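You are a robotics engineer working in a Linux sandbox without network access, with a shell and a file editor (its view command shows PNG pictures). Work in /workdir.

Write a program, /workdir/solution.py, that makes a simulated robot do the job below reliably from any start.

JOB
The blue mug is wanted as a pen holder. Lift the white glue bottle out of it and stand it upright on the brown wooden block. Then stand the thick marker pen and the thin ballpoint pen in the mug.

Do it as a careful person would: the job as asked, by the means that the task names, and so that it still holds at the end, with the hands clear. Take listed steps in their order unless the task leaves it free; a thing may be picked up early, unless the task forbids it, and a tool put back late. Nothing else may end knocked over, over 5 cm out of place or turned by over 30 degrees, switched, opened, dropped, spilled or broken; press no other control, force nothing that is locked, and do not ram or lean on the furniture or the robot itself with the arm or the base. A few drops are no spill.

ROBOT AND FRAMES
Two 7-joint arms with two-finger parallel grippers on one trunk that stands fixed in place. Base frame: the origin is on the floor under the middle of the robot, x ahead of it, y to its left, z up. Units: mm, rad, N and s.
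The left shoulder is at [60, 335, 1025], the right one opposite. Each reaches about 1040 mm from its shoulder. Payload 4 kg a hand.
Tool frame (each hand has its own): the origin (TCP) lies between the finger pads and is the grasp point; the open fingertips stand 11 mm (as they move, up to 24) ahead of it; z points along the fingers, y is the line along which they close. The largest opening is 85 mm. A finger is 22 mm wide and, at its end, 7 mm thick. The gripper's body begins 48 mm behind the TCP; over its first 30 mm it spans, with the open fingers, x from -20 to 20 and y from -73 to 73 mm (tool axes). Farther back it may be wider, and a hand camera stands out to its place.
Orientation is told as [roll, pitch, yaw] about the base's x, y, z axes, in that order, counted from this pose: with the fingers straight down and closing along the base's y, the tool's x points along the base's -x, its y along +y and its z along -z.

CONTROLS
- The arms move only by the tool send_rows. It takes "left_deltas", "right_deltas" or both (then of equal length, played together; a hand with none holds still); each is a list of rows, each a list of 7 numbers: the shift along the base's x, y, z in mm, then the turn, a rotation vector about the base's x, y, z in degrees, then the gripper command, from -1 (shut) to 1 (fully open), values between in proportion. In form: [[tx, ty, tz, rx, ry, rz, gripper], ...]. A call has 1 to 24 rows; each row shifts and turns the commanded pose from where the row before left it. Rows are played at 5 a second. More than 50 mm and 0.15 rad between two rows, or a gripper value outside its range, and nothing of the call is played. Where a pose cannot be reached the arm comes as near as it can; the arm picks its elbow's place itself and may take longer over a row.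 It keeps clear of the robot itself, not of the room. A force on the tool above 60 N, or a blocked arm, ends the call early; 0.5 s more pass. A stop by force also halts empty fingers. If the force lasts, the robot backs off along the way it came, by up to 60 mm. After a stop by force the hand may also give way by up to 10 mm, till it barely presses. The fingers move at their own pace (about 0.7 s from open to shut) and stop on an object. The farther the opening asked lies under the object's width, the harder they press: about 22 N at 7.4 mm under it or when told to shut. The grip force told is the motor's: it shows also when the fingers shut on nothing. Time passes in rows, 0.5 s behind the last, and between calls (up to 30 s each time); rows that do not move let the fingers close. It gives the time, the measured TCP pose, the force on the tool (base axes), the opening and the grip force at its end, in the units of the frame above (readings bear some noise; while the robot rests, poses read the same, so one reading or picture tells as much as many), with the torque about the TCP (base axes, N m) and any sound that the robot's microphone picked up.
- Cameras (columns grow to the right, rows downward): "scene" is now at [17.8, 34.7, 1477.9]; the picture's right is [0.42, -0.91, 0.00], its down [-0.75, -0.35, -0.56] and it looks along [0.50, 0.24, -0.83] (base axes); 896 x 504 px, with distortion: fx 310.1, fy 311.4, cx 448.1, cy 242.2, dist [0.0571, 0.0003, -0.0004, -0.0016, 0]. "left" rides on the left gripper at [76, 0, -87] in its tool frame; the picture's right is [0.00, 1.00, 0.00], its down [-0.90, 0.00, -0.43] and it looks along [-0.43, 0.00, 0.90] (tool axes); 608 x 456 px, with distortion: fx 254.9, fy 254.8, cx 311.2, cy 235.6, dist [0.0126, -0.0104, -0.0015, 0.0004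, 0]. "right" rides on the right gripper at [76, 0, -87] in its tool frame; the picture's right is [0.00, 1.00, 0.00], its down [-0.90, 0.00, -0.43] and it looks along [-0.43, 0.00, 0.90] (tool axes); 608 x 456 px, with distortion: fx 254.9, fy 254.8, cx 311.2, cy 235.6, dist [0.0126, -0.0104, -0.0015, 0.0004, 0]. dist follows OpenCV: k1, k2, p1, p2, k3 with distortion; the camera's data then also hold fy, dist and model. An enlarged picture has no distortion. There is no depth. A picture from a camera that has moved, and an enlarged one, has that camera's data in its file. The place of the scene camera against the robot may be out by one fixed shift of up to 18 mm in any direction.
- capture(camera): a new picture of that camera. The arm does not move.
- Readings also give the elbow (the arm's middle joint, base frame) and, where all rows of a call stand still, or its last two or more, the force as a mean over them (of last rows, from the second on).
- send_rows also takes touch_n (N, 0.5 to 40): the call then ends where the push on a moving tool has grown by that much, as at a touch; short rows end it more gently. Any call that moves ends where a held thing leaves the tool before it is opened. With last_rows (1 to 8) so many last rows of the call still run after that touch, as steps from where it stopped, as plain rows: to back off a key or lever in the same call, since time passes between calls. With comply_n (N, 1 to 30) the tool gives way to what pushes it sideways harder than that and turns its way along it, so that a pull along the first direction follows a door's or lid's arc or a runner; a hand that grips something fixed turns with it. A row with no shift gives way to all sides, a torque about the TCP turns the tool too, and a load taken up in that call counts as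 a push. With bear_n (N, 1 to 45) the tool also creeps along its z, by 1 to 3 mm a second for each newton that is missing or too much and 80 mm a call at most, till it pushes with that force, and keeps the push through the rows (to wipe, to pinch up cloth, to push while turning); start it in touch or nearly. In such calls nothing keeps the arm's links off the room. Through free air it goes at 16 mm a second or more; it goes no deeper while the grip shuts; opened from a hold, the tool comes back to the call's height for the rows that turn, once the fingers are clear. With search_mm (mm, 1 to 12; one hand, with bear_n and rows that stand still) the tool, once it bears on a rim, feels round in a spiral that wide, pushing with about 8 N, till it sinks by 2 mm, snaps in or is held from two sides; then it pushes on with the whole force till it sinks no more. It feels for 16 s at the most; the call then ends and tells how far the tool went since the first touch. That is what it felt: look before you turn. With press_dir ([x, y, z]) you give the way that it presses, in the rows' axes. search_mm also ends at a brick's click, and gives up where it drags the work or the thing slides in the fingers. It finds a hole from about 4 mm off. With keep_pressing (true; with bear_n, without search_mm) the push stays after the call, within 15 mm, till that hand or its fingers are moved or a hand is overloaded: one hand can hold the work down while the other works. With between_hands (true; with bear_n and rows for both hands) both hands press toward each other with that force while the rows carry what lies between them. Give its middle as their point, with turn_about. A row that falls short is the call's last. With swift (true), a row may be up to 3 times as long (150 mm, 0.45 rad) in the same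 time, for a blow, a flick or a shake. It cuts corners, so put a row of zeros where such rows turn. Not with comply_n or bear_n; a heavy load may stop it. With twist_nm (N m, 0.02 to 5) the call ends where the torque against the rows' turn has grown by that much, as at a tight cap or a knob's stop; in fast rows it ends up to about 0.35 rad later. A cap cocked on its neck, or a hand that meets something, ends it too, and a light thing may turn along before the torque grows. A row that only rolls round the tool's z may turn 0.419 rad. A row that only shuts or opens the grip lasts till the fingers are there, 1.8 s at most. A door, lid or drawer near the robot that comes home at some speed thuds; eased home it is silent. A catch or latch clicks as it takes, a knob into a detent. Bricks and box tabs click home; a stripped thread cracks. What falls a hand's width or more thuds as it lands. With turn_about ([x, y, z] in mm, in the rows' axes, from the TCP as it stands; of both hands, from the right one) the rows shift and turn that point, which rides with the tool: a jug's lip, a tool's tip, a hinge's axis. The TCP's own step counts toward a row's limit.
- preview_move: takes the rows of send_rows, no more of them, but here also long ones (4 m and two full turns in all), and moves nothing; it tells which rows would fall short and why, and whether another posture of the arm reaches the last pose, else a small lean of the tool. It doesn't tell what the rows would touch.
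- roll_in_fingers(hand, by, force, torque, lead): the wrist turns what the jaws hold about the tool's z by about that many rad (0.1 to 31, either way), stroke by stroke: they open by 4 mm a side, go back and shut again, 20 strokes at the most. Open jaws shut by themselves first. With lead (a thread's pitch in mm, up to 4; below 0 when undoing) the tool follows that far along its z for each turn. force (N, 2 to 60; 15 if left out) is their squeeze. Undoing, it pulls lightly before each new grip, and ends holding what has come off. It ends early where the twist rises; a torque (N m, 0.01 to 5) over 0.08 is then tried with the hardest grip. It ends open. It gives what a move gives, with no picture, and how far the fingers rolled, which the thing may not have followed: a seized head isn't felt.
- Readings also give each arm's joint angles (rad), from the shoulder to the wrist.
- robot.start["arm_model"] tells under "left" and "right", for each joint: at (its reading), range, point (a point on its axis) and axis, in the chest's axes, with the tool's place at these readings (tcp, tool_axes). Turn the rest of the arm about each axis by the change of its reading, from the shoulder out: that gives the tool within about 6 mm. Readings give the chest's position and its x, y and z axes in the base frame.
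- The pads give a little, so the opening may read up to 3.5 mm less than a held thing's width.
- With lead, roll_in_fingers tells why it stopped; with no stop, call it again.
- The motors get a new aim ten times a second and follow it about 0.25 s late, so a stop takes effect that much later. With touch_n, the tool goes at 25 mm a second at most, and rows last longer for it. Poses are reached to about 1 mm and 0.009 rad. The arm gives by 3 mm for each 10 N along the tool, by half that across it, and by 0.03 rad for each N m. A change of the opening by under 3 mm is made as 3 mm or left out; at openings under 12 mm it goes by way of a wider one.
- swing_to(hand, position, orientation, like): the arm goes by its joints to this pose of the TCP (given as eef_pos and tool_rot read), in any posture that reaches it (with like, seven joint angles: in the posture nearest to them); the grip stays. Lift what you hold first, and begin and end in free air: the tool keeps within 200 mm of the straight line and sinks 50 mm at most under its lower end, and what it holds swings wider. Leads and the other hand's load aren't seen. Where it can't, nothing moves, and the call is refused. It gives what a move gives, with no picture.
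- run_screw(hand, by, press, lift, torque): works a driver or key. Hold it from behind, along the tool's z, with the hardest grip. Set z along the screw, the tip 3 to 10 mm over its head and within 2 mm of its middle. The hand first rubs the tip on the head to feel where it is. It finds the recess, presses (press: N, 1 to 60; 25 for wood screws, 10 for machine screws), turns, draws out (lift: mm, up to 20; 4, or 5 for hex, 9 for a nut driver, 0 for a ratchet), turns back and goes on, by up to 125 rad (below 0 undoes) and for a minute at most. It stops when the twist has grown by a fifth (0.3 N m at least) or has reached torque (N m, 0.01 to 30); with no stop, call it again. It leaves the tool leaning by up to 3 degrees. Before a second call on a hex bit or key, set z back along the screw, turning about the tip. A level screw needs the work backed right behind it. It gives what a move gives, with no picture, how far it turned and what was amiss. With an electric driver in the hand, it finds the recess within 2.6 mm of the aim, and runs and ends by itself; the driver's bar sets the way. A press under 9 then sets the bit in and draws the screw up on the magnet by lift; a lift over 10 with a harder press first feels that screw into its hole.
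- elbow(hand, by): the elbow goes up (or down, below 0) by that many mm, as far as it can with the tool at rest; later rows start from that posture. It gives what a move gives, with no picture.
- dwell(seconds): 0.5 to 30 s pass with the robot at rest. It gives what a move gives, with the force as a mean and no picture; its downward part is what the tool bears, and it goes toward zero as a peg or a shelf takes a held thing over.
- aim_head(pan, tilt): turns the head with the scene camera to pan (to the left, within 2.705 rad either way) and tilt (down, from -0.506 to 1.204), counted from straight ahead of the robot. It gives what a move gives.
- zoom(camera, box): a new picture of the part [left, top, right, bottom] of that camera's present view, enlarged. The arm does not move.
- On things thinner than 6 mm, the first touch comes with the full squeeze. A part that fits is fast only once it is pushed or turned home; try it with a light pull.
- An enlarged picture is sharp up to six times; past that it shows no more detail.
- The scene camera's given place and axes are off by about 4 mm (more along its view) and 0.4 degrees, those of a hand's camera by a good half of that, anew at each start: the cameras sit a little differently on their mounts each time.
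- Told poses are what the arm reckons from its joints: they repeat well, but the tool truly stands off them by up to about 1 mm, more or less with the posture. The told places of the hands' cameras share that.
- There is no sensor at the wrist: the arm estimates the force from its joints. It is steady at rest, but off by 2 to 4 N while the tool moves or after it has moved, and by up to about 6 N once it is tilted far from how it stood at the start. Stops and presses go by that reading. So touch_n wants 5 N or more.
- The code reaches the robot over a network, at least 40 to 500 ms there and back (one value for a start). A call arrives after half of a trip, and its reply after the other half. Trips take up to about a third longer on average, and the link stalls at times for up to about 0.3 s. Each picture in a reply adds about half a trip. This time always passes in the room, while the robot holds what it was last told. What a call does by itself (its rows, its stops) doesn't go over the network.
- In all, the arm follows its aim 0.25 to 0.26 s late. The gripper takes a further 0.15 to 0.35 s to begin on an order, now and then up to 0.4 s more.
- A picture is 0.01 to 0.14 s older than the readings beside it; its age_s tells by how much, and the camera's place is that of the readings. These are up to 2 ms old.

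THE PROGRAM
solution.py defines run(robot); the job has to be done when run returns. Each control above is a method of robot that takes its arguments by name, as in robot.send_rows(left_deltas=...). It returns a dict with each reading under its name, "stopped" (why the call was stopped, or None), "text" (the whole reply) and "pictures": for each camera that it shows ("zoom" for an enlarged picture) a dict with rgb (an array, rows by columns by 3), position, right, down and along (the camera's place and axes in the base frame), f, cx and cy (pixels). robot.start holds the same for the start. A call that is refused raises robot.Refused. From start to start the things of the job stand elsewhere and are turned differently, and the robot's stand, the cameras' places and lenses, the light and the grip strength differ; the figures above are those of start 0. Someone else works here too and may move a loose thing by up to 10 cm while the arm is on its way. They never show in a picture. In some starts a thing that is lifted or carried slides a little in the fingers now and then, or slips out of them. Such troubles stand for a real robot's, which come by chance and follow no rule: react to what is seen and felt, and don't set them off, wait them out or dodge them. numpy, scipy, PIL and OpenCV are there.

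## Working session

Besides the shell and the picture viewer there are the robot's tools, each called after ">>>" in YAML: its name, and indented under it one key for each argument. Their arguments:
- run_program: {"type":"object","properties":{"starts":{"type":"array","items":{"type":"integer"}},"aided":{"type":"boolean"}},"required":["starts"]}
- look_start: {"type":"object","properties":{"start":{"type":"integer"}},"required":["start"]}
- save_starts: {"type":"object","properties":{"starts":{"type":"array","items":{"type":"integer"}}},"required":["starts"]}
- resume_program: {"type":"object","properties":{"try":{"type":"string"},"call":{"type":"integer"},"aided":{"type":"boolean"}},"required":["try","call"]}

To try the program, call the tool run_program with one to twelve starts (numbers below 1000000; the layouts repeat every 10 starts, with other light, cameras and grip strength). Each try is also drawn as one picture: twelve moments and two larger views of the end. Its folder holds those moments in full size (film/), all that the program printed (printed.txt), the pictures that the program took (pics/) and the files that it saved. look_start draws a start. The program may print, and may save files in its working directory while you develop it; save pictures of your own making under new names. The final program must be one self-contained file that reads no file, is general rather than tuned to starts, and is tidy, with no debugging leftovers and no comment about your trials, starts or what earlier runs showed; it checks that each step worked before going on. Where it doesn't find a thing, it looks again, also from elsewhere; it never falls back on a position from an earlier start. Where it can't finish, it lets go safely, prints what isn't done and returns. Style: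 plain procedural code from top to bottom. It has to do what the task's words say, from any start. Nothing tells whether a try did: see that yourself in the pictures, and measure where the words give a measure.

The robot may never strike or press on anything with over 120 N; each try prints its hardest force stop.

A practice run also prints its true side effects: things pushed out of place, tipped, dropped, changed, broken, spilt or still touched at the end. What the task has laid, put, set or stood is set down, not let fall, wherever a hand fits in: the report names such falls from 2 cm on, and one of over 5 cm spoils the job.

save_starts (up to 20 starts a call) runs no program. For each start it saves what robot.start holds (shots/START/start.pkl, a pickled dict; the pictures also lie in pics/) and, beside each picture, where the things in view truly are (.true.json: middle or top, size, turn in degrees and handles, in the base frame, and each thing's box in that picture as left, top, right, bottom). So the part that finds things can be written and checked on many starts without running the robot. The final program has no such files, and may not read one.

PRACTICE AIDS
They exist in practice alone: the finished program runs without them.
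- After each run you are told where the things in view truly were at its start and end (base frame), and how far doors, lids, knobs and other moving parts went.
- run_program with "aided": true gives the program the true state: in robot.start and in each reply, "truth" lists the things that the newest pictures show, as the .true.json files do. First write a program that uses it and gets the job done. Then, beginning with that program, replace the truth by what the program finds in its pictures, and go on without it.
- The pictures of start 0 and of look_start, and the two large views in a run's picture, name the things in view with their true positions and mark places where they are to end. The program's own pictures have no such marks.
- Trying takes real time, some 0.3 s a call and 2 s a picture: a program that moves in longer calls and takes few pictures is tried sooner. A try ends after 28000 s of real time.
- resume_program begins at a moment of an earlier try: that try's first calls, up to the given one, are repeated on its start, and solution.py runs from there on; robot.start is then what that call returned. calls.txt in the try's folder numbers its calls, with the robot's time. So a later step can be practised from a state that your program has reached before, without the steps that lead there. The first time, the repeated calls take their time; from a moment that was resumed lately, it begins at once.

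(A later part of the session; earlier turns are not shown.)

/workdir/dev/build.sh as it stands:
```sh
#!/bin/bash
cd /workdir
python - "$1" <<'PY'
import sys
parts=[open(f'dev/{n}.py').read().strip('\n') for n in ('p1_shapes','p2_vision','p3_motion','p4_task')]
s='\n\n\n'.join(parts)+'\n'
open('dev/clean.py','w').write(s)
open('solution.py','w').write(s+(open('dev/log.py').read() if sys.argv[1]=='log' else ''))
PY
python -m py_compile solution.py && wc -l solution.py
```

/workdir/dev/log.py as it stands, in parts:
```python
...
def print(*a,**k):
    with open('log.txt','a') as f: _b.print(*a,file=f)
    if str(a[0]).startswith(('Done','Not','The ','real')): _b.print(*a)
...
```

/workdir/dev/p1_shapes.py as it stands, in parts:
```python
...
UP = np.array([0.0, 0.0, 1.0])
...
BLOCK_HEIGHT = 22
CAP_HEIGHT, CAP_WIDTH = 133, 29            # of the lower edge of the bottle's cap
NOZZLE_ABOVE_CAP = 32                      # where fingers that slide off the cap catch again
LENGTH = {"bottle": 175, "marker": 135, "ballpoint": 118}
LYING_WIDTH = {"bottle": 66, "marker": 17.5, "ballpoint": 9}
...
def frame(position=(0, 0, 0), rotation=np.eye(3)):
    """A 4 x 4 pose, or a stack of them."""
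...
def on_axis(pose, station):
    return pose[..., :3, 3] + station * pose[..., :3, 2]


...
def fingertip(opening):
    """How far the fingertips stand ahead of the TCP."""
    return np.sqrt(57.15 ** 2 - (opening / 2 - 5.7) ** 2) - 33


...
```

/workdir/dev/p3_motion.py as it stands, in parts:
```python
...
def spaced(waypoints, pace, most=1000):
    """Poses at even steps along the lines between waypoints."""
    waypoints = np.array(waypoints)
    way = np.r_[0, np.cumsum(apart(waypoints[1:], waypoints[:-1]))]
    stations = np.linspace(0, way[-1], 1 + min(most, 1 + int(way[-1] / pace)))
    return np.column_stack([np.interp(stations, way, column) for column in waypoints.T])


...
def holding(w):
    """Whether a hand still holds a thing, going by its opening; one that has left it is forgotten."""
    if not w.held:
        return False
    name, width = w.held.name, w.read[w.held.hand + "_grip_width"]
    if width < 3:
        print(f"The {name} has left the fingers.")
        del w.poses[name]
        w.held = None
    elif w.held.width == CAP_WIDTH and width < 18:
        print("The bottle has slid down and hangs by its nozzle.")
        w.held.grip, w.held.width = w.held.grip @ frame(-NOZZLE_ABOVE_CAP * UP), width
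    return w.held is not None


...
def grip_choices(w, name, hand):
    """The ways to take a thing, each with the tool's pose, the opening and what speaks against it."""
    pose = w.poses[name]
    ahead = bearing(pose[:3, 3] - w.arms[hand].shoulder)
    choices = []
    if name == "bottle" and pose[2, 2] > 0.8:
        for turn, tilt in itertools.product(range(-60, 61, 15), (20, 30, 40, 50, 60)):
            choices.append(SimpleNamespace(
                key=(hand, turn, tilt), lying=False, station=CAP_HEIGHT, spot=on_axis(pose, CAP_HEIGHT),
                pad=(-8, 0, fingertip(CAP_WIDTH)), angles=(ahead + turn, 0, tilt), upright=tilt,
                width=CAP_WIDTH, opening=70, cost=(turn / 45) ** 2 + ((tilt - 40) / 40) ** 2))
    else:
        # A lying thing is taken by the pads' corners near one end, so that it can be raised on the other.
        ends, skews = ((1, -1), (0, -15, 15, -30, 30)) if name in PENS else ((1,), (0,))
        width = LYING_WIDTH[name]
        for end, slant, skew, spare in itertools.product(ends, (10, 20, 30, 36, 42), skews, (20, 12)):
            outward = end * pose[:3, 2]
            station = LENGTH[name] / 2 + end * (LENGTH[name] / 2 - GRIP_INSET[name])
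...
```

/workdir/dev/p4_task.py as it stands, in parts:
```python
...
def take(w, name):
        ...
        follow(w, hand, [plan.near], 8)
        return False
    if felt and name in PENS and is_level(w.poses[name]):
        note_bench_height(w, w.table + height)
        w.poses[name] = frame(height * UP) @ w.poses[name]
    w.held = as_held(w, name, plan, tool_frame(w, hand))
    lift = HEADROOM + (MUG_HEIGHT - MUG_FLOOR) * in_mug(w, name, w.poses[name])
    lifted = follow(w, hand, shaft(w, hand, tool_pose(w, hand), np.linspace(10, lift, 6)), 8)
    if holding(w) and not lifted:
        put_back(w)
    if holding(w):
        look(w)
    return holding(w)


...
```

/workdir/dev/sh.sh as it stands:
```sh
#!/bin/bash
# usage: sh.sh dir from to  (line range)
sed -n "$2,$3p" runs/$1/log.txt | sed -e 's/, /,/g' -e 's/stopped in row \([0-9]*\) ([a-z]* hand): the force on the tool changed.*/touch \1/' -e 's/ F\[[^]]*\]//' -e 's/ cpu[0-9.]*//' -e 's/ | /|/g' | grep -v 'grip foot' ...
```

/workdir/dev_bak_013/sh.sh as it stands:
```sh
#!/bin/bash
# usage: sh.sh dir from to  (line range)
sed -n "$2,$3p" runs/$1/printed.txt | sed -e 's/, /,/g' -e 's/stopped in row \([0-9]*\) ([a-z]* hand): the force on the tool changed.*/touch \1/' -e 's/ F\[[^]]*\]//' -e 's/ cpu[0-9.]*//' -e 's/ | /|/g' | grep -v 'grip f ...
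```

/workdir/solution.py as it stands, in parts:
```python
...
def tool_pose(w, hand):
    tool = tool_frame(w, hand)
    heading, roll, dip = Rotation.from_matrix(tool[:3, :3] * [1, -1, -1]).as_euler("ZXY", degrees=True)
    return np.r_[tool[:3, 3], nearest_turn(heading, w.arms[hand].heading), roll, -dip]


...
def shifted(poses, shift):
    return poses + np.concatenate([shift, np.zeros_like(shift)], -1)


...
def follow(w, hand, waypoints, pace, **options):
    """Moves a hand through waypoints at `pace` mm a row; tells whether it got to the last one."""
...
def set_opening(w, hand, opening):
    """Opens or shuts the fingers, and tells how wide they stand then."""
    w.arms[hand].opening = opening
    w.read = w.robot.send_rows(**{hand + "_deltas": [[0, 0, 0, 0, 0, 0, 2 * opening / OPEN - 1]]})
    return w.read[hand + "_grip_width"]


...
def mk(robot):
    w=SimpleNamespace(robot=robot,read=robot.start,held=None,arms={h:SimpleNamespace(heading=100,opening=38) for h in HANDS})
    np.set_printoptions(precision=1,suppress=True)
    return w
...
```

>>> resume_program:
  try: "020_start72"
  call: 17
  aided: true

```text
start 72: the program ran to its end; ended at 193 s after 113 calls; force stops 0; side effects: none; picture: runs/021_start72/film.png
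truly, at the start (base frame, mm): glue bottle middle [820.0, 70.0, 859.0], turned -90.0 degrees; burnishing block middle [917.0, 100.0, 776.0], turned -85.0 degrees; marker pen middle [641.0, -152.0, 774.0], turned 123.0 degrees; mug middle [820.0, 52.0, 812.0], turned -90.0 degrees; ballpoint pen middle [720.0, -90.0, 769.0], turned -90.0 degrees
truly, at the end (base frame, mm): glue bottle middle [820.0, 69.0, 859.0], turned -96.0 degrees; burnishing block middle [917.0, 100.0, 776.0], turned -85.0 degrees; marker pen middle [641.0, -152.0, 774.0], turned 123.0 degrees; mug middle [819.0, 50.0, 812.0], turned -89.0 degrees; ballpoint pen middle [720.0, -90.0, 769.0], turned -90.0 degrees; order pad middle [1060.0, -80.0, 769.0], turned -94.0 degrees; banknote middle [1087.0, 224.0, 765.0], its own corners [[1019.0, 259.0, 765.0], [1105.0, 149.0, 765.0], [1156.0, 189.0, 764.0], [1070.0, 300.0, 765.0]], 100% lying open; scrubbing brush middle [757.0, -260.0, 802.0], turned 0.0 degrees; receipt middle [1158.0, 188.0, 762.0], its own corners [[1120.0, 235.0, 760.0], [1127.0, 136.0, 761.0], [1197.0, 141.0, 768.0], [1190.0, 240.0, 760.0]], 100% lying open; sponge middle [1000.0, -255.0, 776.0]; belt blank middle [803.0, 433.0, 733.0], its own corners [[1225.0, 423.0, 761.0], [596.0, 471.0, 765.0], [586.0, 376.0, 491.0], [1136.0, 398.0, 769.0]], 100% lying open; belt blank middle [823.0, 438.0, 731.0], its own corners [[1280.0, 431.0, 761.0], [591.0, 474.0, 764.0], [584.0, 380.0, 473.0], [1219.0, 413.0, 766.0]], 100% lying open; belt blank middle [803.0, 432.0, 718.0], its own corners [[1243.0, 408.0, 761.0], [592.0, 462.0, 761.0], [588.0, 434.0, 418.0], [1183.0, 389.0, 761.0]], 100% lying open; belt blank middle [787.0, 447.0, 726.0], its own corners [[1202.0, 452.0,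 761.0], [576.0, 438.0, 618.0], [582.0, 370.0, 459.0], [1115.0, 421.0, 772.0]], 100% lying open; belt blank middle [790.0, 456.0, 737.0], its own corners [[1200.0, 463.0, 770.0], [586.0, 473.0, 771.0], [566.0, 453.0, 489.0], [1110.0, 433.0, 773.0]], 100% lying open; belt blank middle [802.0, 460.0, 734.0], its own corners [[1227.0, 455.0, 762.0], [571.0, 423.0, 489.0], [570.0, 405.0, 494.0], [1135.0, 434.0, 770.0]], 100% lying open
home [806.2  77.7 923.9 -34.5  -0.2  50. ] [820.  70. 859.]
0 fwd 0 w 29.7 g 32.9 F [0.7, -4.6, -0.1] ok False dz hand 38 bottle [0. 0. 0.] w 8.7 F [1.7, -4.0, -1.5] t 40.5
1 fwd 7 w 29.1 g 33.3 F [0.4, -4.4, -0.4] ok True dz hand 56 bottle [ 1.  1. 36.] w 28.8 F [2.4, -3.2, -4.6] t 50.7
2 fwd 0 w 29.1 g 32.6 F [2.5, -4.5, 0.2] ok True dz hand 56 bottle [ 0. -1. 55.] w 29.1 F [1.5, -3.8, -3.7] t 60.5
3 fwd 7 w 29.1 g 32.6 F [0.9, -2.9, -1.2] ok True dz hand 55 bottle [ 0.  0. 55.] w 29.1 F [1.8, -4.4, -5.0] t 71.0
4 fwd 0 w 29.1 g 32.6 F [0.4, -3.6, -0.1] ok True dz hand 56 bottle [-1.  1. 55.] w 29.1 F [0.0, -5.3, -3.7] t 80.4
5 fwd 7 w 29.1 g 32.3 F [0.5, -3.5, -0.9] ok True dz hand 56 bottle [ 1.  0. 57.] w 29.1 F [2.8, -4.9, -4.3] t 90.7
6 fwd 0 w 29.1 g 32.1 F [0.2, -5.6, -1.6] ok True dz hand 56 bottle [ 0.  0. 55.] w 29.1 F [0.2, -4.5, -4.7] t 100.1
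7 fwd 7 w 29.1 g 32.7 F [0.0, -4.0, 0.5] ok False dz hand 33 bottle [ 0. -1.  7.] w 14.4 F [2.5, -4.7, -3.6] t 109.7
8 fwd 0 w 29.1 g 33.0 F [2.0, -5.5, 0.4] ok True dz hand 56 bottle [-1. -1. 52.] w 29.1 F [0.3, -5.2, -3.7] t 118.7
9 fwd 7 w 29.1 g 32.5 F [0.8, -5.8, 0.6] ok True dz hand 56 bottle [ 0.  0. 56.] w 29.1 F [2.3, -3.9, -3.0] t 128.9
10 fwd 0 w 29.1 g 33.0 F [0.8, -5.7, 0.7] ok True dz hand 56 bottle [ 1.  0. 56.] w 29.1 F [0.5, -3.9, -3.2] t 138.4
11 fwd 7 w 29.1 g 32.5 F [0.9, -5.2, -0.3] ok True dz hand 56 bottle [ 1. -1. 37.] w 28.8 F [1.0, -4.3, -4.2] t 148.5
12 fwd 0 w 29.1 g 32.7 F [2.5, -4.9, 1.2] ok True dz hand 57 bottle [ 0.  0. 57.] w 29.1 F [1.5, -4.7, -3.3] t 158.7
13 fwd 7 w 29.1 g 32.8 F [0.1, -4.8, 0.3] ok True dz hand 56 bottle [-2.  0. 52.] w 29.1 F [1.9, -3.7, -5.0] t 168.9
14 fwd 0 w 29.1 g 33.2 F [-1.4, -4.8, -1.5] ok True dz hand 56 bottle [ 0.  0. 56.] w 29.1 F [1.4, -4.3, -4.1] t 178.5
15 fwd 7 w 29.1 g 32.8 F [0.0, -5.6, 0.0] ok True dz hand 56 bottle [ 2. -1. 57.] w 29.1 F [0.4, -4.6, -4.2] t 188.2
```

```bash
cd /workdir; cat > dev/exp_grip.py <<'EOF'
def run(robot):
    w=mk(robot); hand='left'
    w.arms[hand].heading=-34
    home=tool_pose(w,hand)
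    def tr():
        c=robot.capture(camera=hand)
        t=[x for x in c.get('truth') or [] if x['name']=='glue bottle']
        return t[0] if t else None
    print('home',home,tr())
    for k in range(24):
        down=(8,14,20)[k%3]
        w.arms[hand].opening=70
        p=shifted(home,6*np.array([np.cos(np.radians(home[3])),np.sin(np.radians(home[3])),0])-down*UP)
        follow(w,hand,[p],4)
        wd=set_opening(w,hand,0); g=w.read[hand+'_gripper_force']; F=w.read[hand+'_ft_force']
        t0=tr(); b0=np.array(t0['centre'])
        ok=follow(w,hand,[shifted(p,56*UP)],8)
        t1=tr(); b1=np.array(t1['centre']); z=tool_pose(w,hand)[2]-p[2]
        print(k,'down',down,'w',wd,'F',F,'ok',ok,'dz %.0f'%z,'bottle',b1-b0,'w',w.read[hand+'_grip_width'],'turn',t0.get('turn'),t1.get('turn'),t1.get('size'))
        drop=(b1-b0)[2]
        follow(w,hand,[shifted(tool_pose(w,hand),-drop*UP)],6)
        set_opening(w,hand,70)
EOF
cat dev/p1_shapes.py > solution.py; for f in p2_vision p3_motion exp_head exp_grip; do echo; echo; cat dev/$f.py; done >> solution.py; python -m py_compile solution.py; grep -h -A8 '"glue bottle"' shots/*/pics/*scene.true.json 2>/dev/null | head -3; ls shots/0 shots/0/pics
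```

```text
{"time_s": 0.0, "things": [{"name": "glue bottle", "centre": [770.0, 120.0, 859.0], "size": [66.0, 42.0, 175.0], "yaw": -90.0, "tilt": 0, "foot_top_z": [772.0, 947.0], "box": [521, 128, 545, 164]}, {"name": "burnishing block", "centre": [834.0, -59.0, 776.0], "size": [120.0, 70.0, 22.0], "yaw": -85.0, "tilt": 0, "foot_top_z": [765.0, 787.0], "box": [566, 165, 610, 194]}, {"name": "marker pen", "centre": [594.0, -38.0, 774.0], "size": [135.0, 20.0, 18.0], "yaw": -115.0, "tilt": 0, "foot_top_z": [765.0, 783.0], "box": [541, 217, 585, 252]}, {"name": "mug", "centre": [770.0, 102.0, 812.0], "size": [116.0, 78.0, 95.0], "yaw": -90.0, "tilt": 0, "foot_top_z": [765.0, 860.0], "handles": [[770.0, 48.0, 820.0]], "box": [514, 147, 555, 186]}, {"name": "ballpoint pen", "centre": [670.0, -40.0, 769.0], "size": [118.0, 9.0, 9.0], "yaw": -90.0, "tilt": 0, "foot_top_z": [765.0, 774.0], "box": [549, 208, 590, 224]}, {"name": "scrubbing brush", "centre": [707.0, -210.0, 802.0], "size": [163.0, 63.0, 84.0], "yaw": 0.0, "tilt": 0, "foot_top_z": [760.0, 844.0], "handles": [[697.0, -210.0, 835.0]], "box": [619, 199, 653, 251]}]}
--
{"time_s": 0.0, "things": [{"name": "glue bottle", "centre": [820.0, 120.0, 859.0], "size": [66.0, 42.0, 175.0], "yaw": -90.0, "tilt": 0, "foot_top_z": [772.0, 947.0], "box": [454, 115, 481, 157]}, {"name": "burnishing block", "centre": [866.0, -79.0, 776.0], "size": [120.0, 70.0, 22.0], "yaw": -21.0, "tilt": 0, "foot_top_z": [765.0, 787.0], "box": [523, 152, 567, 193]}, {"name": "marker pen", "centre": [677.0, 226.0, 774.0], "size": [135.0, 20.0, 18.0], "yaw": -153.0, "tilt": 0, "foot_top_z": [765.0, 783.0], "box": [403, 188, 423, 232]}, {"name": "mug", "centre": [820.0, 102.0, 812.0], "size": [116.0, 78.0, 95.0], "yaw": -90.0, "tilt": 0, "foot_top_z":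 [765.0, 860.0], "handles": [[820.0, 48.0, 820.0]], "box": [450, 141, 497, 187]}, {"name": "ballpoint pen", "centre": [720.0, -40.0, 769.0], "size": [118.0, 9.0, 9.0], "yaw": -90.0, "tilt": 0, "foot_top_z": [765.0, 774.0], "box": [501, 207, 550, 217]}, {"name": "scrubbing brush", "centre": [757.0, -210.0, 802.0], "size": [163.0, 63.0, 84.0], "yaw": 0.0, "tilt": 0, "foot_top_z": [760.0, 844.0], "handles": [[747.0, -210.0, 835.0]], "box": [585, 177, 613, 238]}]}
shots/0:
pics
start.pkl

shots/0/pics:
000_left.json
000_left.png
000_left.true.json
000_right.json
000_right.png
000_right.true.json
000_scene.json
000_scene.png
000_scene.true.json
```

>>> resume_program:
  try: "020_start72"
  call: 17
  aided: true

```text
start 72: the program ran to its end; ended at 285 s after 169 calls; force stops 0; side effects: none; picture: runs/022_start72/film.png
truly, at the start (base frame, mm): glue bottle middle [820.0, 70.0, 859.0], turned -90.0 degrees; burnishing block middle [917.0, 100.0, 776.0], turned -85.0 degrees; marker pen middle [641.0, -152.0, 774.0], turned 123.0 degrees; mug middle [820.0, 52.0, 812.0], turned -90.0 degrees; ballpoint pen middle [720.0, -90.0, 769.0], turned -90.0 degrees
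truly, at the end (base frame, mm): glue bottle middle [819.0, 69.0, 859.0], turned -61.0 degrees; burnishing block middle [917.0, 100.0, 776.0], turned -85.0 degrees; marker pen middle [641.0, -152.0, 774.0], turned 123.0 degrees; mug middle [819.0, 51.0, 812.0], turned -90.0 degrees; ballpoint pen middle [720.0, -90.0, 769.0], turned -90.0 degrees; order pad middle [1060.0, -80.0, 769.0], turned -94.0 degrees; banknote middle [1087.0, 224.0, 765.0], its own corners [[1019.0, 259.0, 765.0], [1105.0, 149.0, 765.0], [1156.0, 189.0, 764.0], [1070.0, 300.0, 765.0]], 100% lying open; scrubbing brush middle [757.0, -260.0, 802.0], turned 0.0 degrees; receipt middle [1158.0, 188.0, 762.0], its own corners [[1120.0, 235.0, 760.0], [1127.0, 136.0, 761.0], [1197.0, 141.0, 768.0], [1190.0, 240.0, 760.0]], 100% lying open; belt blank middle [803.0, 433.0, 733.0], its own corners [[1225.0, 423.0, 761.0], [596.0, 471.0, 765.0], [586.0, 376.0, 491.0], [1136.0, 398.0, 769.0]], 100% lying open; sponge middle [1000.0, -255.0, 776.0]; belt blank middle [823.0, 438.0, 731.0], its own corners [[1280.0, 431.0, 761.0], [591.0, 474.0, 764.0], [584.0, 380.0, 473.0], [1219.0, 413.0, 766.0]], 100% lying open; belt blank middle [803.0, 432.0, 718.0], its own corners [[1243.0, 408.0, 761.0], [592.0, 462.0, 761.0], [588.0, 434.0, 418.0], [1183.0, 389.0, 761.0]], 100% lying open; belt blank middle [787.0, 447.0, 726.0], its own corners [[1202.0, 452.0, 761.0], [576.0, 438.0, 618.0], [582.0, 370.0, 459.0], [1115.0, 421.0, 772.0]], 100% lying open; belt blank middle [790.0, 456.0, 737.0], its own corners [[1200.0, 463.0, 770.0], [586.0, 473.0, 771.0], [566.0, 453.0, 489.0], [1110.0, 433.0, 773.0]], 100% lying open; belt blank middle [802.0, 460.0, 734.0], its own corners [[1227.0, 455.0, 762.0], [571.0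, 423.0, 489.0], [570.0, 405.0, 494.0], [1135.0, 434.0, 770.0]], 100% lying open

2 down 20 w 41.7 F [0.3, -5.7, -1.9] ok True dz 55 bottle [ 1. -2. 53.] w 39.6 turn None None [66.0, 42.0, 175.0]
3 down 8 w 30.3 F [2.5, -3.2, 0.1] ok True dz 55 bottle [ 1.  1. 54.] w 30.3 turn None None [66.0, 42.0, 175.0]
4 down 14 w 37.2 F [0.5, -2.8, -0.2] ok True dz 56 bottle [-1.  0. 56.] w 37.2 turn None None [66.0, 42.0, 175.0]
5 down 20 w 41.1 F [0.9, -5.1, 1.8] ok True dz 56 bottle [ 0. -1. 55.] w 41.1 turn None None [66.0, 42.0, 175.0]
6 down 8 w 31.5 F [2.4, -4.2, -1.0] ok True dz 55 bottle [ 0. -1. 55.] w 31.5 turn None None [66.0, 42.0, 175.0]
7 down 14 w 36.3 F [0.7, -5.2, -0.3] ok True dz 56 bottle [ 1.  0. 55.] w 36.0 turn None None [66.0, 42.0, 175.0]
8 down 20 w 41.1 F [0.2, -3.1, 1.2] ok False dz 56 bottle [1. 1. 0.] w 10.8 turn None None [66.0, 42.0, 175.0]
9 down 8 w 30.0 F [1.2, -4.5, 1.1] ok True dz 56 bottle [-1. -1. 36.] w 28.8 turn None None [66.0, 42.0, 175.0]
10 down 14 w 32.4 F [1.2, -2.7, 1.2] ok True dz 56 bottle [ 0.  0. 55.] w 32.4 turn None None [66.0, 42.0, 175.0]
11 down 20 w 37.2 F [2.1, -4.2, -0.8] ok True dz 56 bottle [ 1. -1. 56.] w 37.2 turn None None [66.0, 42.0, 175.0]
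12 down 8 w 30.0 F [1.3, -3.8, -2.1] ok True dz 57 bottle [ 1. -1.  7.] w 8.1 turn None None [66.0, 42.0, 175.0]
13 down 14 w 33.3 F [1.5, -5.8, 1.5] ok True dz 56 bottle [ 0.  0. 54.] w 33.3 turn None None [66.0, 42.0, 175.0]
14 down 20 w 36.9 F [2.6, -3.1, -0.7] ok False dz 56 bottle [0. 1. 1.] w 26.4 turn None None [66.0, 42.0, 175.0]
15 down 8 w 29.1 F [1.0, -3.4, -1.0] ok True dz 56 bottle [ 0. -1. 55.] w 29.1 turn None None [66.0, 42.0, 175.0]
16 down 14 w 32.7 F [2.5, -3.0, 0.3] ok True dz 56 bottle [ 0.  1. 56.] w 32.7 turn None None [66.0, 42.0, 175.0]
17 down 20 w 36.0 F [1.2, -4.8, 0.0] ok True dz 56 bottle [ 0.  0. 55.] w 36.0 turn None None [66.0, 42.0, 175.0]
18 down 8 w 29.1 F [1.1, -6.5, 0.3] ok True dz 56 bottle [ 1.  1. 55.] w 29.1 turn None None [66.0, 42.0, 175.0]
19 down 14 w 32.7 F [0.3, -3.7, -1.2] ok True dz 56 bottle [ 0.  1. 56.] w 32.7 turn None None [66.0, 42.0, 175.0]
20 down 20 w 36.0 F [1.9, -5.4, 0.6] ok True dz 56 bottle [-2. -1. 56.] w 36.0 turn None None [66.0, 42.0, 175.0]
21 down 8 w 29.1 F [1.6, -3.8, -2.1] ok False dz 40 bottle [-3.  1.  2.] w 11.1 turn None None [66.0, 42.0, 175.0]
22 down 14 w 33.6 F [1.1, -4.1, 1.3] ok True dz 56 bottle [-1.  0. 56.] w 33.6 turn None None [66.0, 42.0, 175.0]
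23 down 20 w 36.9 F [1.2, -5.6, 0.9] ok True dz 56 bottle [ 0.  0. 56.] w 36.9 turn None None [66.0, 42.0, 175.0]
```

```bash
cd /workdir; python - <<'EOF'
import re
def sub(f,a,b):
    s=open(f).read(); assert s.count(a)==1,(f,a,s.count(a)); open(f,'w').write(s.replace(a,b))
sub('dev/p1_shapes.py','''CAP_HEIGHT, CAP_WIDTH = 133, 29            # of the lower edge of the bottle's cap
NOZZLE_ABOVE_CAP = 32                      # where fingers that slide off the cap catch again
''','''NECK_HEIGHT, CAP_WIDTH = 125, 29           # the pads cover the bottle's cap from its neck up
NOZZLE_HEIGHT = 165                        # where fingers that slide off the cap catch again
''')
sub('dev/p3_motion.py','w.held.grip @ frame(-NOZZLE_ABOVE_CAP * UP), width','w.held.grip @ frame((NECK_HEIGHT - NOZZLE_HEIGHT) * UP), width')
sub('dev/p3_motion.py','''station=CAP_HEIGHT, spot=on_axis(pose, CAP_HEIGHT),
                pad=(-8, 0, fingertip(CAP_WIDTH))''','''station=NECK_HEIGHT, spot=on_axis(pose, NECK_HEIGHT),
                pad=(-10, 0, fingertip(CAP_WIDTH) - 1)''')
sub('dev/p4_task.py','if holding(w) and not lifted:','if holding(w) and not (lifted and w.held.width == plan.width):')
EOF
cat > dev/drop.py <<'EOF'

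# ======== DEV: let things fall once on the way, to practise recovery
_DROP={'bottle':1.0,'marker':0.0,'ballpoint':0.0}
_follow=follow
_dropped=set()
def follow(w,hand,waypoints,pace,**options):
    if w.held and pace==15 and w.held.name not in _dropped:
        name=w.held.name; _dropped.add(name)
        rng=np.random.default_rng(int(sum(w.robot.start['left_eef_pos'])*10)+len(name))
        if rng.random()<_DROP[name]:
            path=spaced([tool_pose(w,hand),*waypoints],pace)
            k=int(rng.uniform(0.35,1)*len(path)) if name=='bottle' else int(rng.uniform(0.2,1)*len(path))
            _follow(w,hand,list(path[1:k+1]),pace)
            print('DEV DROP',name,k,len(path))
            set_opening(w,hand,min(85,w.held.width+30)); w.read=w.robot.dwell(seconds=1.0); set_opening(w,hand,0)
            return False
    return _follow(w,hand,waypoints,pace,**options)
EOF
grep -n "CAP_HEIGHT\|NOZZLE_ABOVE" dev/p*.py; bash dev/build.sh log; cat dev/drop.py >> solution.py; python dev/pt.py 2>&1 | tail -32 | cut -c1-200
```

```text
1310 solution.py
  mark ('right', -1, 36, 0, 20) c1.3 [ 616. -107.  792. -108.    0.  -36.] {'mar': 10} far[ 616. -107.  905.] 
       -> c1.4 [-5. -4.  6.  4.  1. -0.] {'mug': 16} own {'mug': 12} over0 t1.0 0.0 0.6
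  ball ('left', -1, 36, 0, 20) c1.9 [720. -34. 792.  90.   0. -36.] {'mug': 13, 'bal': 11} far[713. -32. 948.] 
       -> c6.0 [30.  6. -0. 16. -9.  4.] {'mug': 7} own {'mug': 7, 'mar': 7} over38 t1.1 0.0 0.7
layout 6
  bott ('right', 0, 40) c1.1 [764.  17. 921.  27.   0.  40.] {'bot': 18} far[764.  17. 991.] 
       -> c0.9 [5. 0. 0. 0. 0. 0.] {} own {'mug': 40, 'mar': 40} over-10 t0.4 0.0 0.2
  mark ('left', -1, 36, 0, 20) c1.2 [579.  92. 792.  96.   0. -36.] {'mar': 10} far[579.  92. 905.] 
       -> c1.5 [11.  3.  9. -3. -4.  0.] {'mug': 17} own {'mug': 11} over0 t0.9 0.0 0.5
  ball ('left', -1, 36, 0, 20) c1.6 [670. -84. 792.  90.   0. -36.] {'mug': 13, 'bal': 11} far[670. -84. 948.] 
       -> c5.0 [-20.  -3.   5.   6.  19.   8.] {'mug': 12} own {'mug': 9, 'mar': 7} over38 t1.2 0.0 0.8
layout 7
  bott ('right', 0, 40) c0.9 [764.  17. 921.  27.   0.  40.] {'bot': 18} far[764.  17. 991.] 
       -> c1.8 [32.  0.  0.  0.  0.  0.] {} own {'mug': 40, 'mar': 40} over-10 t0.4 0.0 0.2
  mark ('left', 1, 36, 0, 20) c1.9 [ 598.   -8.  792. -123.    0.  -36.] {'mar': 10} far[598.  -8. 910.] 
       -> c1.3 [-21.  -1.   8.   2.  -3.   2.] {'mug': 19} own {'mug': 11} over0 t0.9 0.0 0.5
  ball ('left', -1, 36, 0, 20) c1.6 [670. -84. 792.  90.   0. -36.] {'mug': 13, 'bal': 11} far[670. -84. 949.] 
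       -> c5.1 [32. -0.  5.  9. 12.  6.] {'mug': 11, 'mar': 12} own {'mug': 9, 'mar': 5} over38 t1.2 0.0 0.8
layout 8
  bott ('right', 0, 50) c1.5 [811. 114. 919.  31.   0.  50.] {'bot': 17} far[811. 114. 991.] 
       -> c0.7 [7. 0. 0. 0. 0. 0.] {} own {'mug': 40, 'mar': 40} over-10 t0.4 0.0 0.2
  mark ('left', -1, 36, 0, 20) c1.5 [ 636.  138.  792. -106.    0.  -36.] {'mar': 10} far[636. 138. 905.] 
       -> c1.3 [ 2. -0.  8.  2.  0. -0.] {'mug': 17} own {'mug': 11} over0 t1.0 0.0 0.5
  ball ('left', -1, 36, 0, 20) c2.0 [720.  16. 792.  90.   0. -36.] {'mug': 13, 'bal': 11} far[720.  16. 948.] 
       -> c4.9 [-38.   2.   2.  -2. -18.   6.] {'mug': 10, 'mar': 17} own {'mug': 9, 'mar': 6} over38 t1.3 0.0 0.9
layout 9
  bott ('right', 0, 40) c1.3 [764.  67. 921.  30.   0.  40.] {'bot': 18} far[764.  67. 991.] 
       -> c0.8 [-15.   0.   0.   0.   0.   0.] {} own {'mug': 40, 'mar': 40} over-10 t0.4 0.0 0.2
  mark ('right', -1, 36, 0, 20) c1.4 [621. 181. 792. 181.   0. -36.] {'mar': 10} far[621. 181. 905.] 
       -> c1.4 [ 5. -3.  8.  1. -1. -2.] {'mug': 15} own {'mug': 12} over0 t1.0 0.0 0.6
  ball ('left', -1, 36, 0, 20) c1.6 [670. -34. 792.  90.   0. -36.] {'mug': 13, 'bal': 11} far[670. -34. 948.] 
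       -> c5.4 [-41.   4.   4. -20.  10.   6.] {'mug': 10} own {'mug': 9, 'mar': 8} over38 t1.3 0.0 0.8
```

>>> run_program:
  starts: [81,83,84,85]
  aided: true

```text
start 81: the program ran to its end; ended at 65 s after 48 calls; force stops 0; side effects: glue tipped; glue was dropped, not set down; picture: runs/023_start81/film.png
truly, at the start (base frame, mm): glue bottle middle [820.0, 120.0, 859.0], turned -90.0 degrees; burnishing block middle [866.0, -79.0, 776.0], turned -21.0 degrees; marker pen middle [677.0, 226.0, 774.0], turned -153.0 degrees; mug middle [820.0, 102.0, 812.0], turned -90.0 degrees; ballpoint pen middle [720.0, -40.0, 769.0], turned -90.0 degrees
truly, at the end (base frame, mm): glue bottle middle [917.0, 110.0, 786.0], turned -22.0 degrees; burnishing block middle [866.0, -79.0, 776.0], turned -21.0 degrees; marker pen middle [677.0, 226.0, 774.0], turned -153.0 degrees; mug middle [820.0, 102.0, 812.0], turned -90.0 degrees; ballpoint pen middle [720.0, -40.0, 769.0], turned -90.0 degrees; scrubbing brush middle [757.0, -210.0, 802.0], turned 0.0 degrees
The bottle has left the fingers.
Not done, or not to be seen: the bottle to the block, the marker to the mug, the ballpoint to the mug
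real 81 cpu 18

start 83: the program ran to its end; ended at 271 s after 147 calls; force stops 0; side effects: none; picture: runs/023_start83/film.png
truly, at the start (base frame, mm): glue bottle middle [720.0, 70.0, 859.0], turned -90.0 degrees; burnishing block middle [715.0, -96.0, 776.0], turned -92.0 degrees; marker pen middle [561.0, -74.0, 774.0], turned 60.0 degrees; mug middle [720.0, 52.0, 812.0], turned -90.0 degrees; ballpoint pen middle [620.0, -90.0, 769.0], turned -90.0 degrees; scrubbing brush middle [657.0, -260.0, 802.0], turned 0.0 degrees
truly, at the end (base frame, mm): glue bottle middle [716.0, -86.0, 874.0], turned -96.0 degrees; burnishing block middle [715.0, -96.0, 776.0], turned -92.0 degrees; marker pen middle [739.0, 64.0, 839.0], turned -25.0 degrees; mug middle [720.0, 52.0, 812.0], turned -90.0 degrees; ballpoint pen middle [720.0, 47.0, 830.0], turned 107.0 degrees; scrubbing brush middle [657.0, -260.0, 802.0], turned 0.0 degrees; belt blank middle [690.0, 456.0, 737.0], its own corners [[1100.0, 463.0, 770.0], [486.0, 473.0, 771.0], [466.0, 453.0, 489.0], [1010.0, 433.0, 773.0]], 100% lying open; belt blank middle [703.0, 433.0, 733.0], its own corners [[1125.0, 423.0, 761.0], [496.0, 471.0, 765.0], [486.0, 376.0, 491.0], [1036.0, 398.0, 769.0]], 100% lying open; belt blank middle [687.0, 447.0, 726.0], its own corners [[1102.0, 452.0, 761.0], [476.0, 438.0, 618.0], [482.0, 370.0, 459.0], [1015.0, 421.0, 772.0]], 100% lying open; belt blank middle [702.0, 460.0, 734.0], its own corners [[1127.0, 455.0, 762.0], [471.0, 423.0, 489.0], [470.0, 405.0, 494.0], [1035.0, 434.0, 770.0]], 100% lying open; belt blank middle [723.0, 438.0, 731.0], its own corners [[1180.0, 431.0, 761.0], [491.0, 474.0, 764.0], [484.0, 380.0, 473.0],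 [1119.0, 413.0, 766.0]], 100% lying open; belt blank middle [703.0, 432.0, 718.0], its own corners [[1143.0, 408.0, 761.0], [492.0, 462.0, 761.0], [488.0, 434.0, 418.0], [1083.0, 389.0, 761.0]], 100% lying open; belt blank middle [670.0, 447.0, 692.0], its own corners [[1093.0, 437.0, 769.0], [452.0, 493.0, 588.0], [455.0, 462.0, 319.0], [761.0, 398.0, 766.0]], 100% lying open; belt blank middle [692.0, 498.0, 717.0], its own corners [[1063.0, 488.0, 772.0], [424.0, 524.0, 695.0], [422.0, 495.0, 389.0], [1152.0, 460.0, 766.0]], 100% lying open
The bottle has slid down and hangs by its nozzle.
The bottle has left the fingers.
The marker has left the fingers.
Done: the glue bottle stands on the block, and both pens stand in the mug.
real 238 cpu 52

start 84: the program ran to its end; ended at 61 s after 48 calls; force stops 0; side effects: glue tipped; glue was dropped, not set down; picture: runs/023_start84/film.png
truly, at the start (base frame, mm): glue bottle middle [720.0, 20.0, 859.0], turned -90.0 degrees; burnishing block middle [748.0, -173.0, 776.0], turned 145.0 degrees; marker pen middle [566.0, 81.0, 774.0], turned 113.0 degrees; mug middle [720.0, 2.0, 812.0], turned -90.0 degrees; ballpoint pen middle [620.0, -140.0, 769.0], turned -90.0 degrees; scrubbing brush middle [657.0, -310.0, 802.0], turned 0.0 degrees
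truly, at the end (base frame, mm): glue bottle middle [823.0, 21.0, 786.0], turned -31.0 degrees; burnishing block middle [748.0, -173.0, 776.0], turned 145.0 degrees; marker pen middle [566.0, 81.0, 774.0], turned 113.0 degrees; mug middle [720.0, 2.0, 812.0], turned -90.0 degrees; ballpoint pen middle [620.0, -140.0, 769.0], turned -90.0 degrees; scrubbing brush middle [657.0, -310.0, 802.0], turned 0.0 degrees; belt blank middle [690.0, 406.0, 737.0], its own corners [[1100.0, 413.0, 770.0], [486.0, 423.0, 771.0], [466.0, 403.0, 489.0], [1010.0, 383.0, 773.0]], 100% lying open; belt blank middle [687.0, 397.0, 726.0], its own corners [[1102.0, 402.0, 761.0], [476.0, 388.0, 618.0], [482.0, 320.0, 459.0], [1015.0, 371.0, 772.0]], 100% lying open; belt blank middle [702.0, 410.0, 734.0], its own corners [[1127.0, 405.0, 762.0], [471.0, 373.0, 489.0], [470.0, 355.0, 494.0], [1035.0, 384.0, 770.0]], 100% lying open; belt blank middle [703.0, 383.0, 733.0], its own corners [[1125.0, 373.0, 761.0], [496.0, 421.0, 765.0], [486.0, 326.0, 491.0], [1036.0, 348.0, 769.0]], 100% lying open; belt blank middle [692.0, 448.0, 717.0], its own corners [[1063.0, 438.0, 772.0], [424.0, 474.0, 695.0], [422.0, 445.0, 389.0], [1152.0, 410.0, 766.0]], 100% lying open; belt blank middle [723.0, 388.0, 731.0], its own corners [[1180.0, 381.0, 761.0], [491.0, 424.0, 764.0], [484.0, 330.0, 473.0], [1119.0, 363.0, 766.0]], 100% lying open; belt blank middle [701.0, 457.0, 718.0], its own corners [[1164.0, 472.0, 768.0], [425.0, 475.0, 404.0], [426.0, 457.0, 403.0], [983.0, 432.0, 770.0]], 100% lying open; belt blank middle [692.0, 433.0, 718.0], its own corners [[707.0, 456.0, 766.0], [465.0, 437.0, 540.0], [470.0, 406.0, 410.0], [1044.0, 409.0, 770.0]], 100% lying open; belt blank middle [670.0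, 397.0, 692.0], its own corners [[1093.0, 387.0, 769.0], [452.0, 443.0, 588.0], [455.0, 412.0, 319.0], [761.0, 348.0, 766.0]], 100% lying open; belt blank middle [703.0, 382.0, 718.0], its own corners [[1143.0, 358.0, 761.0], [492.0, 412.0, 761.0], [488.0, 384.0, 418.0], [1083.0, 339.0, 761.0]], 100% lying open
The bottle has left the fingers.
Not done, or not to be seen: the bottle to the block, the marker to the mug, the ballpoint to the mug
real 80 cpu 20

start 85: the program ran to its end; ended at 224 s after 135 calls; force stops 0; side effects: none; picture: runs/023_start85/film.png
truly, at the start (base frame, mm): glue bottle middle [820.0, 70.0, 859.0], turned -90.0 degrees; burnishing block middle [887.0, -125.0, 776.0], turned 177.0 degrees; marker pen middle [634.0, -50.0, 774.0], turned 72.0 degrees; mug middle [820.0, 52.0, 812.0], turned -90.0 degrees; ballpoint pen middle [720.0, -90.0, 769.0], turned -90.0 degrees
truly, at the end (base frame, mm): glue bottle middle [886.0, -133.0, 874.0], turned -132.0 degrees; burnishing block middle [887.0, -125.0, 776.0], turned 177.0 degrees; marker pen middle [828.0, 75.0, 839.0], turned -34.0 degrees; mug middle [819.0, 52.0, 812.0], turned -90.0 degrees; ballpoint pen middle [796.0, 57.0, 831.0], turned 3.0 degrees; scrubbing brush middle [757.0, -260.0, 802.0], turned 0.0 degrees
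truly, parts that move: desk lamp switch slides from 0 (shut) to 2 (open) mm: -0 at the start, -0 to -0 on the way, -0 at the end
The bottle has slid down and hangs by its nozzle.
Done: the glue bottle stands on the block, and both pens stand in the mug.
real 208 cpu 45
```

```bash
cd /workdir; for r in 023_start81 023_start84; do bash dev/sh.sh $r 10 80; done; bash dev/ev.sh 023_start83 023_start85
```

```text
   t27 l n1 [812,129,992,-46,0,50] w70.4 q[-0.0,0.8,-0.2,1.2,-0.8,0.6,1.3]  
   t30 l n15 [811,128,933,-46,0,50] w70.4 q[-0.1,0.9,-0.3,1.3,-0.9,0.5,1.4]  
   t33 l n12 [813,127,921,-46,0,50] w70.4 q[-0.1,0.9,-0.3,1.3,-0.9,0.5,1.5]  
   t35 l n1 [813,128,921,-46,0,50] w29.2 q[-0.1,0.9,-0.3,1.3,-0.9,0.5,1.5]  
   t39 l n15 [813,127,1033,-46,0,50] w29.2 q[0.0,0.8,-0.1,1.1,-0.8,0.7,1.2]  
LOOK3 tb766.8 |mug m0.90 s1.6 d[1,0,2]|bot held m0.59 s1.8 @[820,120,974] y91 e90 d[0,0,2]|blo m0.91 s2.4 d[0,3,2]|mar m0.69 s1.7 d[0,-1,2]|bal m0.62 s2.2 d[-1,2,2]
CLOSE_IN {'block'} bottle
  plan left cost1.29 goal[856,-74,936,-12,0,50]  [15.1  0.   0.   0.   0.   0. ]
   t44 l n12 [844,-11,991,-26,0,50] w29.2 q[0.5,0.9,0.3,1.1,-0.6,0.4,0.5]  
DEV DROP bottle 12 19
   t45 l n1 [843,-11,992,-26,0,50] w59.6 q[0.5,0.9,0.3,1.1,-0.6,0.4,0.5]  
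   t48 l n1 [843,-11,992,-26,0,50] w0.0 q[0.5,0.9,0.3,1.1,-0.6,0.4,0.5]  
The bottle has left the fingers.
  NO PLAN
   t53 l n18 [479,340,1080,-50,0,55] w0.0 q[-0.6,0.2,0.1,2.0,-1.1,1.2,2.1]  
   t55 l n1 [479,340,1080,-50,0,55] w84.8 q[-0.6,0.2,0.1,2.0,-1.1,1.2,2.1]  
   elbow {'hand': 'left','by': 200} [-0.6,0.2,0.1,2.0,-1.1,1.2,2.1] None
LOOK4 tb766.8 |mug m0.91 s2.3 d[1,0,2]|bot m0.60 s2.0 @[916,111,788] y158 e0 d[-1,1,2]|blo m0.90 s2.0 d[0,2,2]|mar m0.69 s2.8 d[0,0,2]|bal m0.56 s2.4 d[-1,3,2]
CLOSE_IN {'bottle'} None
  NO PLAN
LOOK5 tb766.8 |mug m0.92 s2.0 d[0,0,2]|bot m0.67 s1.8 d[-1,1,2]|blo m0.91 s1.8 d[0,2,2]|mar m0.72 s2.4 d[0,-1,2]|bal m0.63 s2.3 d[-1,2,2]
CLOSE_IN {'bottle'} None
  NO PLAN
LOOK6 tb767.0 |mug m0.92 s2.0 d[0,0,2]|bot m0.68 s1.8 d[-1,0,2]|blo m0.92 s1.8 d[-1,2,2]|mar m0.72 s2.4 d[0,-1,2]|bal m0.64 s2.3 d[-1,2,2]
CLOSE_IN {'bottle'} None
  NO PLAN
LOOK7 tb767.1 |mug m0.92 s2.0 d[0,0,2]|bot m0.68 s1.8 d[-1,0,2]|blo m0.92 s1.8 d[-1,2,2]|mar m0.72 s2.4 d[0,-1,2]|bal m0.63 s2.2 d[-1,2,3]
CLOSE_IN {'bottle'} None
  NO PLAN
LOOK8 tb767.2 |mug m0.92 s2.0 d[1,0,2]|bot m0.68 s1.8 d[-1,1,2]|blo m0.92 s1.8 d[0,2,2]|mar m0.71 s2.4 d[0,-1,2]|bal m0.62 s2.3 d[-1,1,3]
CLOSE_IN {'bottle'} None
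  NO PLAN
LOOK9 tb767.2 |mug m0.92 s2.0 d[1,0,2]|bot m0.68 s1.8 d[-1,1,2]|blo m0.92 s1.8 d[-1,3,2]|mar m0.72 s2.4 d[0,-1,2]|bal m0.64 s2.2 d[-1,2,3]
Not done,or not to be seen: the bottle to the block,the marker to the mug,the ballpoint to the mug
real 81 18
   t26 r n1 [715,18,992,28,0,40] w70.3 q[0.6,0.7,0.1,1.3,-0.2,0.4,0.2]  
   t30 r n15 [715,18,933,28,0,40] w70.3 q[0.5,0.7,0.1,1.4,-0.2,0.3,0.2]  
   t33 r n12 [715,18,921,28,0,40] w70.3 q[0.5,0.7,0.1,1.4,-0.2,0.3,0.2]  
   t34 r n1 [715,18,921,28,0,40] w29.3 q[0.5,0.7,0.1,1.4,-0.2,0.3,0.2]  
   t38 r n15 [715,18,1034,28,0,40] w29.3 q[0.6,0.6,0.2,1.3,-0.2,0.6,0.1]  
LOOK3 tb765.4 |mug m0.90 s2.0 d[3,-1,0]|bot held m0.67 s0.8 @[721,21,973] y80 e90 d[1,1,1]|blo m0.93 s0.8 d[2,1,0]|mar m0.77 s1.1 d[-1,1,0]|bal m0.47 s0.8 d[1,4,1]
CLOSE_IN {'block'} bottle
  plan right cost1.67 goal[746,-177,936,49,0,40]  [36.  0.  0.  0.  0.  0.]
   t43 r n9 [734,-108,1034,39,0,40] w29.3 q[0.1,0.6,-0.2,1.3,-0.4,0.6,0.7]  
DEV DROP bottle 9 19
   t44 r n1 [734,-108,1035,39,0,40] w59.5 q[0.1,0.6,-0.2,1.3,-0.4,0.6,0.7]  {'heard': 'thud'}
   t47 r n1 [734,-108,1034,39,0,40] w0.0 q[0.1,0.6,-0.2,1.3,-0.4,0.6,0.7]  
The bottle has left the fingers.
  NO PLAN
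   t50 r n12 [480,-340,1080,50,0,55] w0.0 q[-1.2,0.2,-0.6,2.0,-1.0,1.1,2.0]  
   t52 r n1 [481,-340,1080,50,0,55] w85.2 q[-1.2,0.2,-0.6,2.0,-1.0,1.1,2.0]  
   elbow {'hand': 'right','by': 200} [-1.2,0.2,-0.6,2.0,-1.0,1.1,2.0] None
LOOK4 tb765.3 |mug m0.90 s2.6 d[2,0,0]|bot m0.61 s2.1 @[823,23,786] y149 e0 d[0,2,0]|blo m0.93 s2.1 d[2,1,0]|mar m0.65 s2.6 d[-1,1,0]|bal m0.61 s2.4 d[0,2,1]
CLOSE_IN {'bottle'} None
  NO PLAN
LOOK5 tb765.2 |mug m0.92 s2.5 d[2,1,0]|bot m0.67 s1.7 d[0,3,0]|blo m0.94 s2.0 d[2,2,0]|mar m0.66 s2.6 d[-1,1,0]|bal m0.69 s2.5 d[0,1,1]
CLOSE_IN {'bottle'} None
  NO PLAN
LOOK6 tb765.2 |mug m0.92 s2.5 d[2,1,0]|bot m0.67 s1.7 d[1,2,0]|blo m0.94 s2.0 d[1,2,0]|mar m0.67 s2.6 d[-1,1,0]|bal m0.65 s2.5 d[0,2,1]
CLOSE_IN {'bottle'} None
  NO PLAN
LOOK7 tb765.3 |mug m0.92 s2.5 d[2,1,0]|bot m0.68 s1.8 d[0,3,0]|blo m0.94 s2.0 d[1,2,0]|mar m0.67 s2.6 d[-1,1,0]|bal m0.65 s2.5 d[0,2,1]
CLOSE_IN {'bottle'} None
  NO PLAN
LOOK8 tb765.3 |mug m0.92 s2.5 d[2,0,0]|bot m0.67 s1.7 d[0,3,0]|blo m0.94 s2.0 d[1,2,0]|mar m0.67 s2.6 d[-1,1,0]|bal m0.65 s2.5 d[0,4,1]
CLOSE_IN {'bottle'} None
  NO PLAN
LOOK9 tb765.4 |mug m0.92 s2.5 d[1,0,0]|bot m0.67 s1.8 d[0,2,0]|blo m0.94 s2.0 d[1,2,0]|mar m0.67 s2.6 d[-1,1,0]|bal m0.66 s2.4 d[0,3,1]
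Not done,or not to be seen: the bottle to the block,the marker to the mug,the ballpoint to the mug
real 80 20
== 023_start83
  plan left cost0.72 goal[716,73,919,-22,0,40] ('left',0,40) 
  plan left cost0.55 goal[712,-92,934,-32,0,40]  [1.6 0.  0.  0.  0.  0. ]
DEV DROP bottle 14 16
The bottle has slid down and hangs by its nozzle.
   t56 l n3 [712,-95,997,-32,0,41] w0.0 q[0.8,0.7,0.4,1.2,-0.4,0.5,0.3] STOP stopped in row 3 (left hand): the held thing left the tool; the commanded p
The bottle has left the fingers.
  NO PLAN
LOOK5 bot m0.71 s2.2 @[717,-86,873] y79 e90 d[1,0,-1]
  plan right cost4.37 goal[533,-126,791,-106,0,-36] ('right',-1,36,15,20) 
   t93 r n24 [534,-127,790,-105,0,-36] w40.5 q[-0.3,0.9,-0.5,1.9,-0.7,0.3,-1.2] touch
   t97 r n4 [534,-125,816,-105,0,-36] w0.0 q[-0.3,0.8,-0.5,1.9,-0.7,0.4,-1.2] STOP stopped in row 4 (right hand): the held thing left the tool; the commanded
The marker has left the fingers.
LOOK8 mar m0.72 s2.7 @[550,-70,774] y74 e0 d[2,0,0]
  plan left cost1.76 goal[567,-10,792,74,0,-42] ('left',1,42,0,20) 
   t140 l n24 [566,-10,789,74,0,-42] w37.5 q[0.2,1.0,-0.1,1.3,-0.8,1.0,-1.0] touch
  plan left cost1.35 goal[730,72,904,-26,0,38]  [-4.7 -0.3 10.   0.3  3.6  0.2]
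LOOK14 mar m0.53 s1.6 @[743,63,840] y-27 e80 d[5,0,1]
  plan left cost1.74 goal[622,-32,791,91,0,-42] ('left',-1,42,0,20) 
LOOK15 mar m0.49 s0.9 @[743,62,840] y-49 e80 d[5,-1,1]
   t216 l n24 [623,-29,789,90,0,-42] w29.2 q[0.1,1.1,-0.4,1.3,-0.6,0.7,-1.3] touch
  plan left cost3.19 goal[699,47,895,11,4,46]  [ 33.5   4.2   1.6  -9.3 -11.4   5.1]
LOOK18 mar m0.59 s1.1 @[742,65,839] y-54 e77 d[4,2,0]
LOOK21 bal m0.66 s1.1 @[722,50,830] y102 e-74 d[2,3,0]
Done: the glue bottle stands on the block,and both pens stand in the mug.
real 238 cpu 52
== 023_start85
  plan right cost1.09 goal[809,65,923,28,0,50] ('right',0,50) 
  plan right cost1.56 goal[879,-121,938,-14,0,50]  [-28.7   0.    0.    0.    0.    0. ]
DEV DROP bottle 18 19
The bottle has slid down and hangs by its nozzle.
   t63 r n24 [879,-124,964,-15,0,49] w15.7 q[0.8,1.1,1.0,0.9,-0.5,0.6,-0.5] touch
LOOK7 bot m0.74 s2.2 @[887,-132,877] y55 e90 d[1,1,3]
  plan left cost1.98 goal[652,6,794,72,0,-36] ('left',1,36,0,20) 
   t101 l n24 [653,7,790,71,0,-36] w38.5 q[0.3,1.2,0.2,0.9,-0.9,1.3,-1.1] touch
  plan left cost1.45 goal[825,82,902,-39,-1,48]  [-20.1  -1.1   6.    6.5   4.4   0.4]
LOOK13 mar m0.54 s1.4 @[826,79,841] y-33 e84 d[-2,4,2]
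  plan left cost1.94 goal[719,-33,792,90,0,-36] ('left',-1,36,0,20) 
   t172 l n24 [719,-34,791,90,0,-36] w29.0 q[0.3,1.2,-0.0,0.8,-0.7,1.1,-1.5] touch
LOOK16 mar m0.72 s0.6 @[826,76,842] y-92 e84 d[-2,1,3]
  plan left cost3.74 goal[780,52,891,20,0,57]  [ 40.5  -0.4  -3.1 -13.3  -9.9   4.6]
LOOK19 mar m0.60 s0.6 @[823,80,841] y-85 e84 d[-5,5,2]
LOOK20 bal m0.68 s0.6 @[798,53,831] y-19 e-76 d[2,-4,0]
Done: the glue bottle stands on the block,and both pens stand in the mug.
real 208 cpu 45
```

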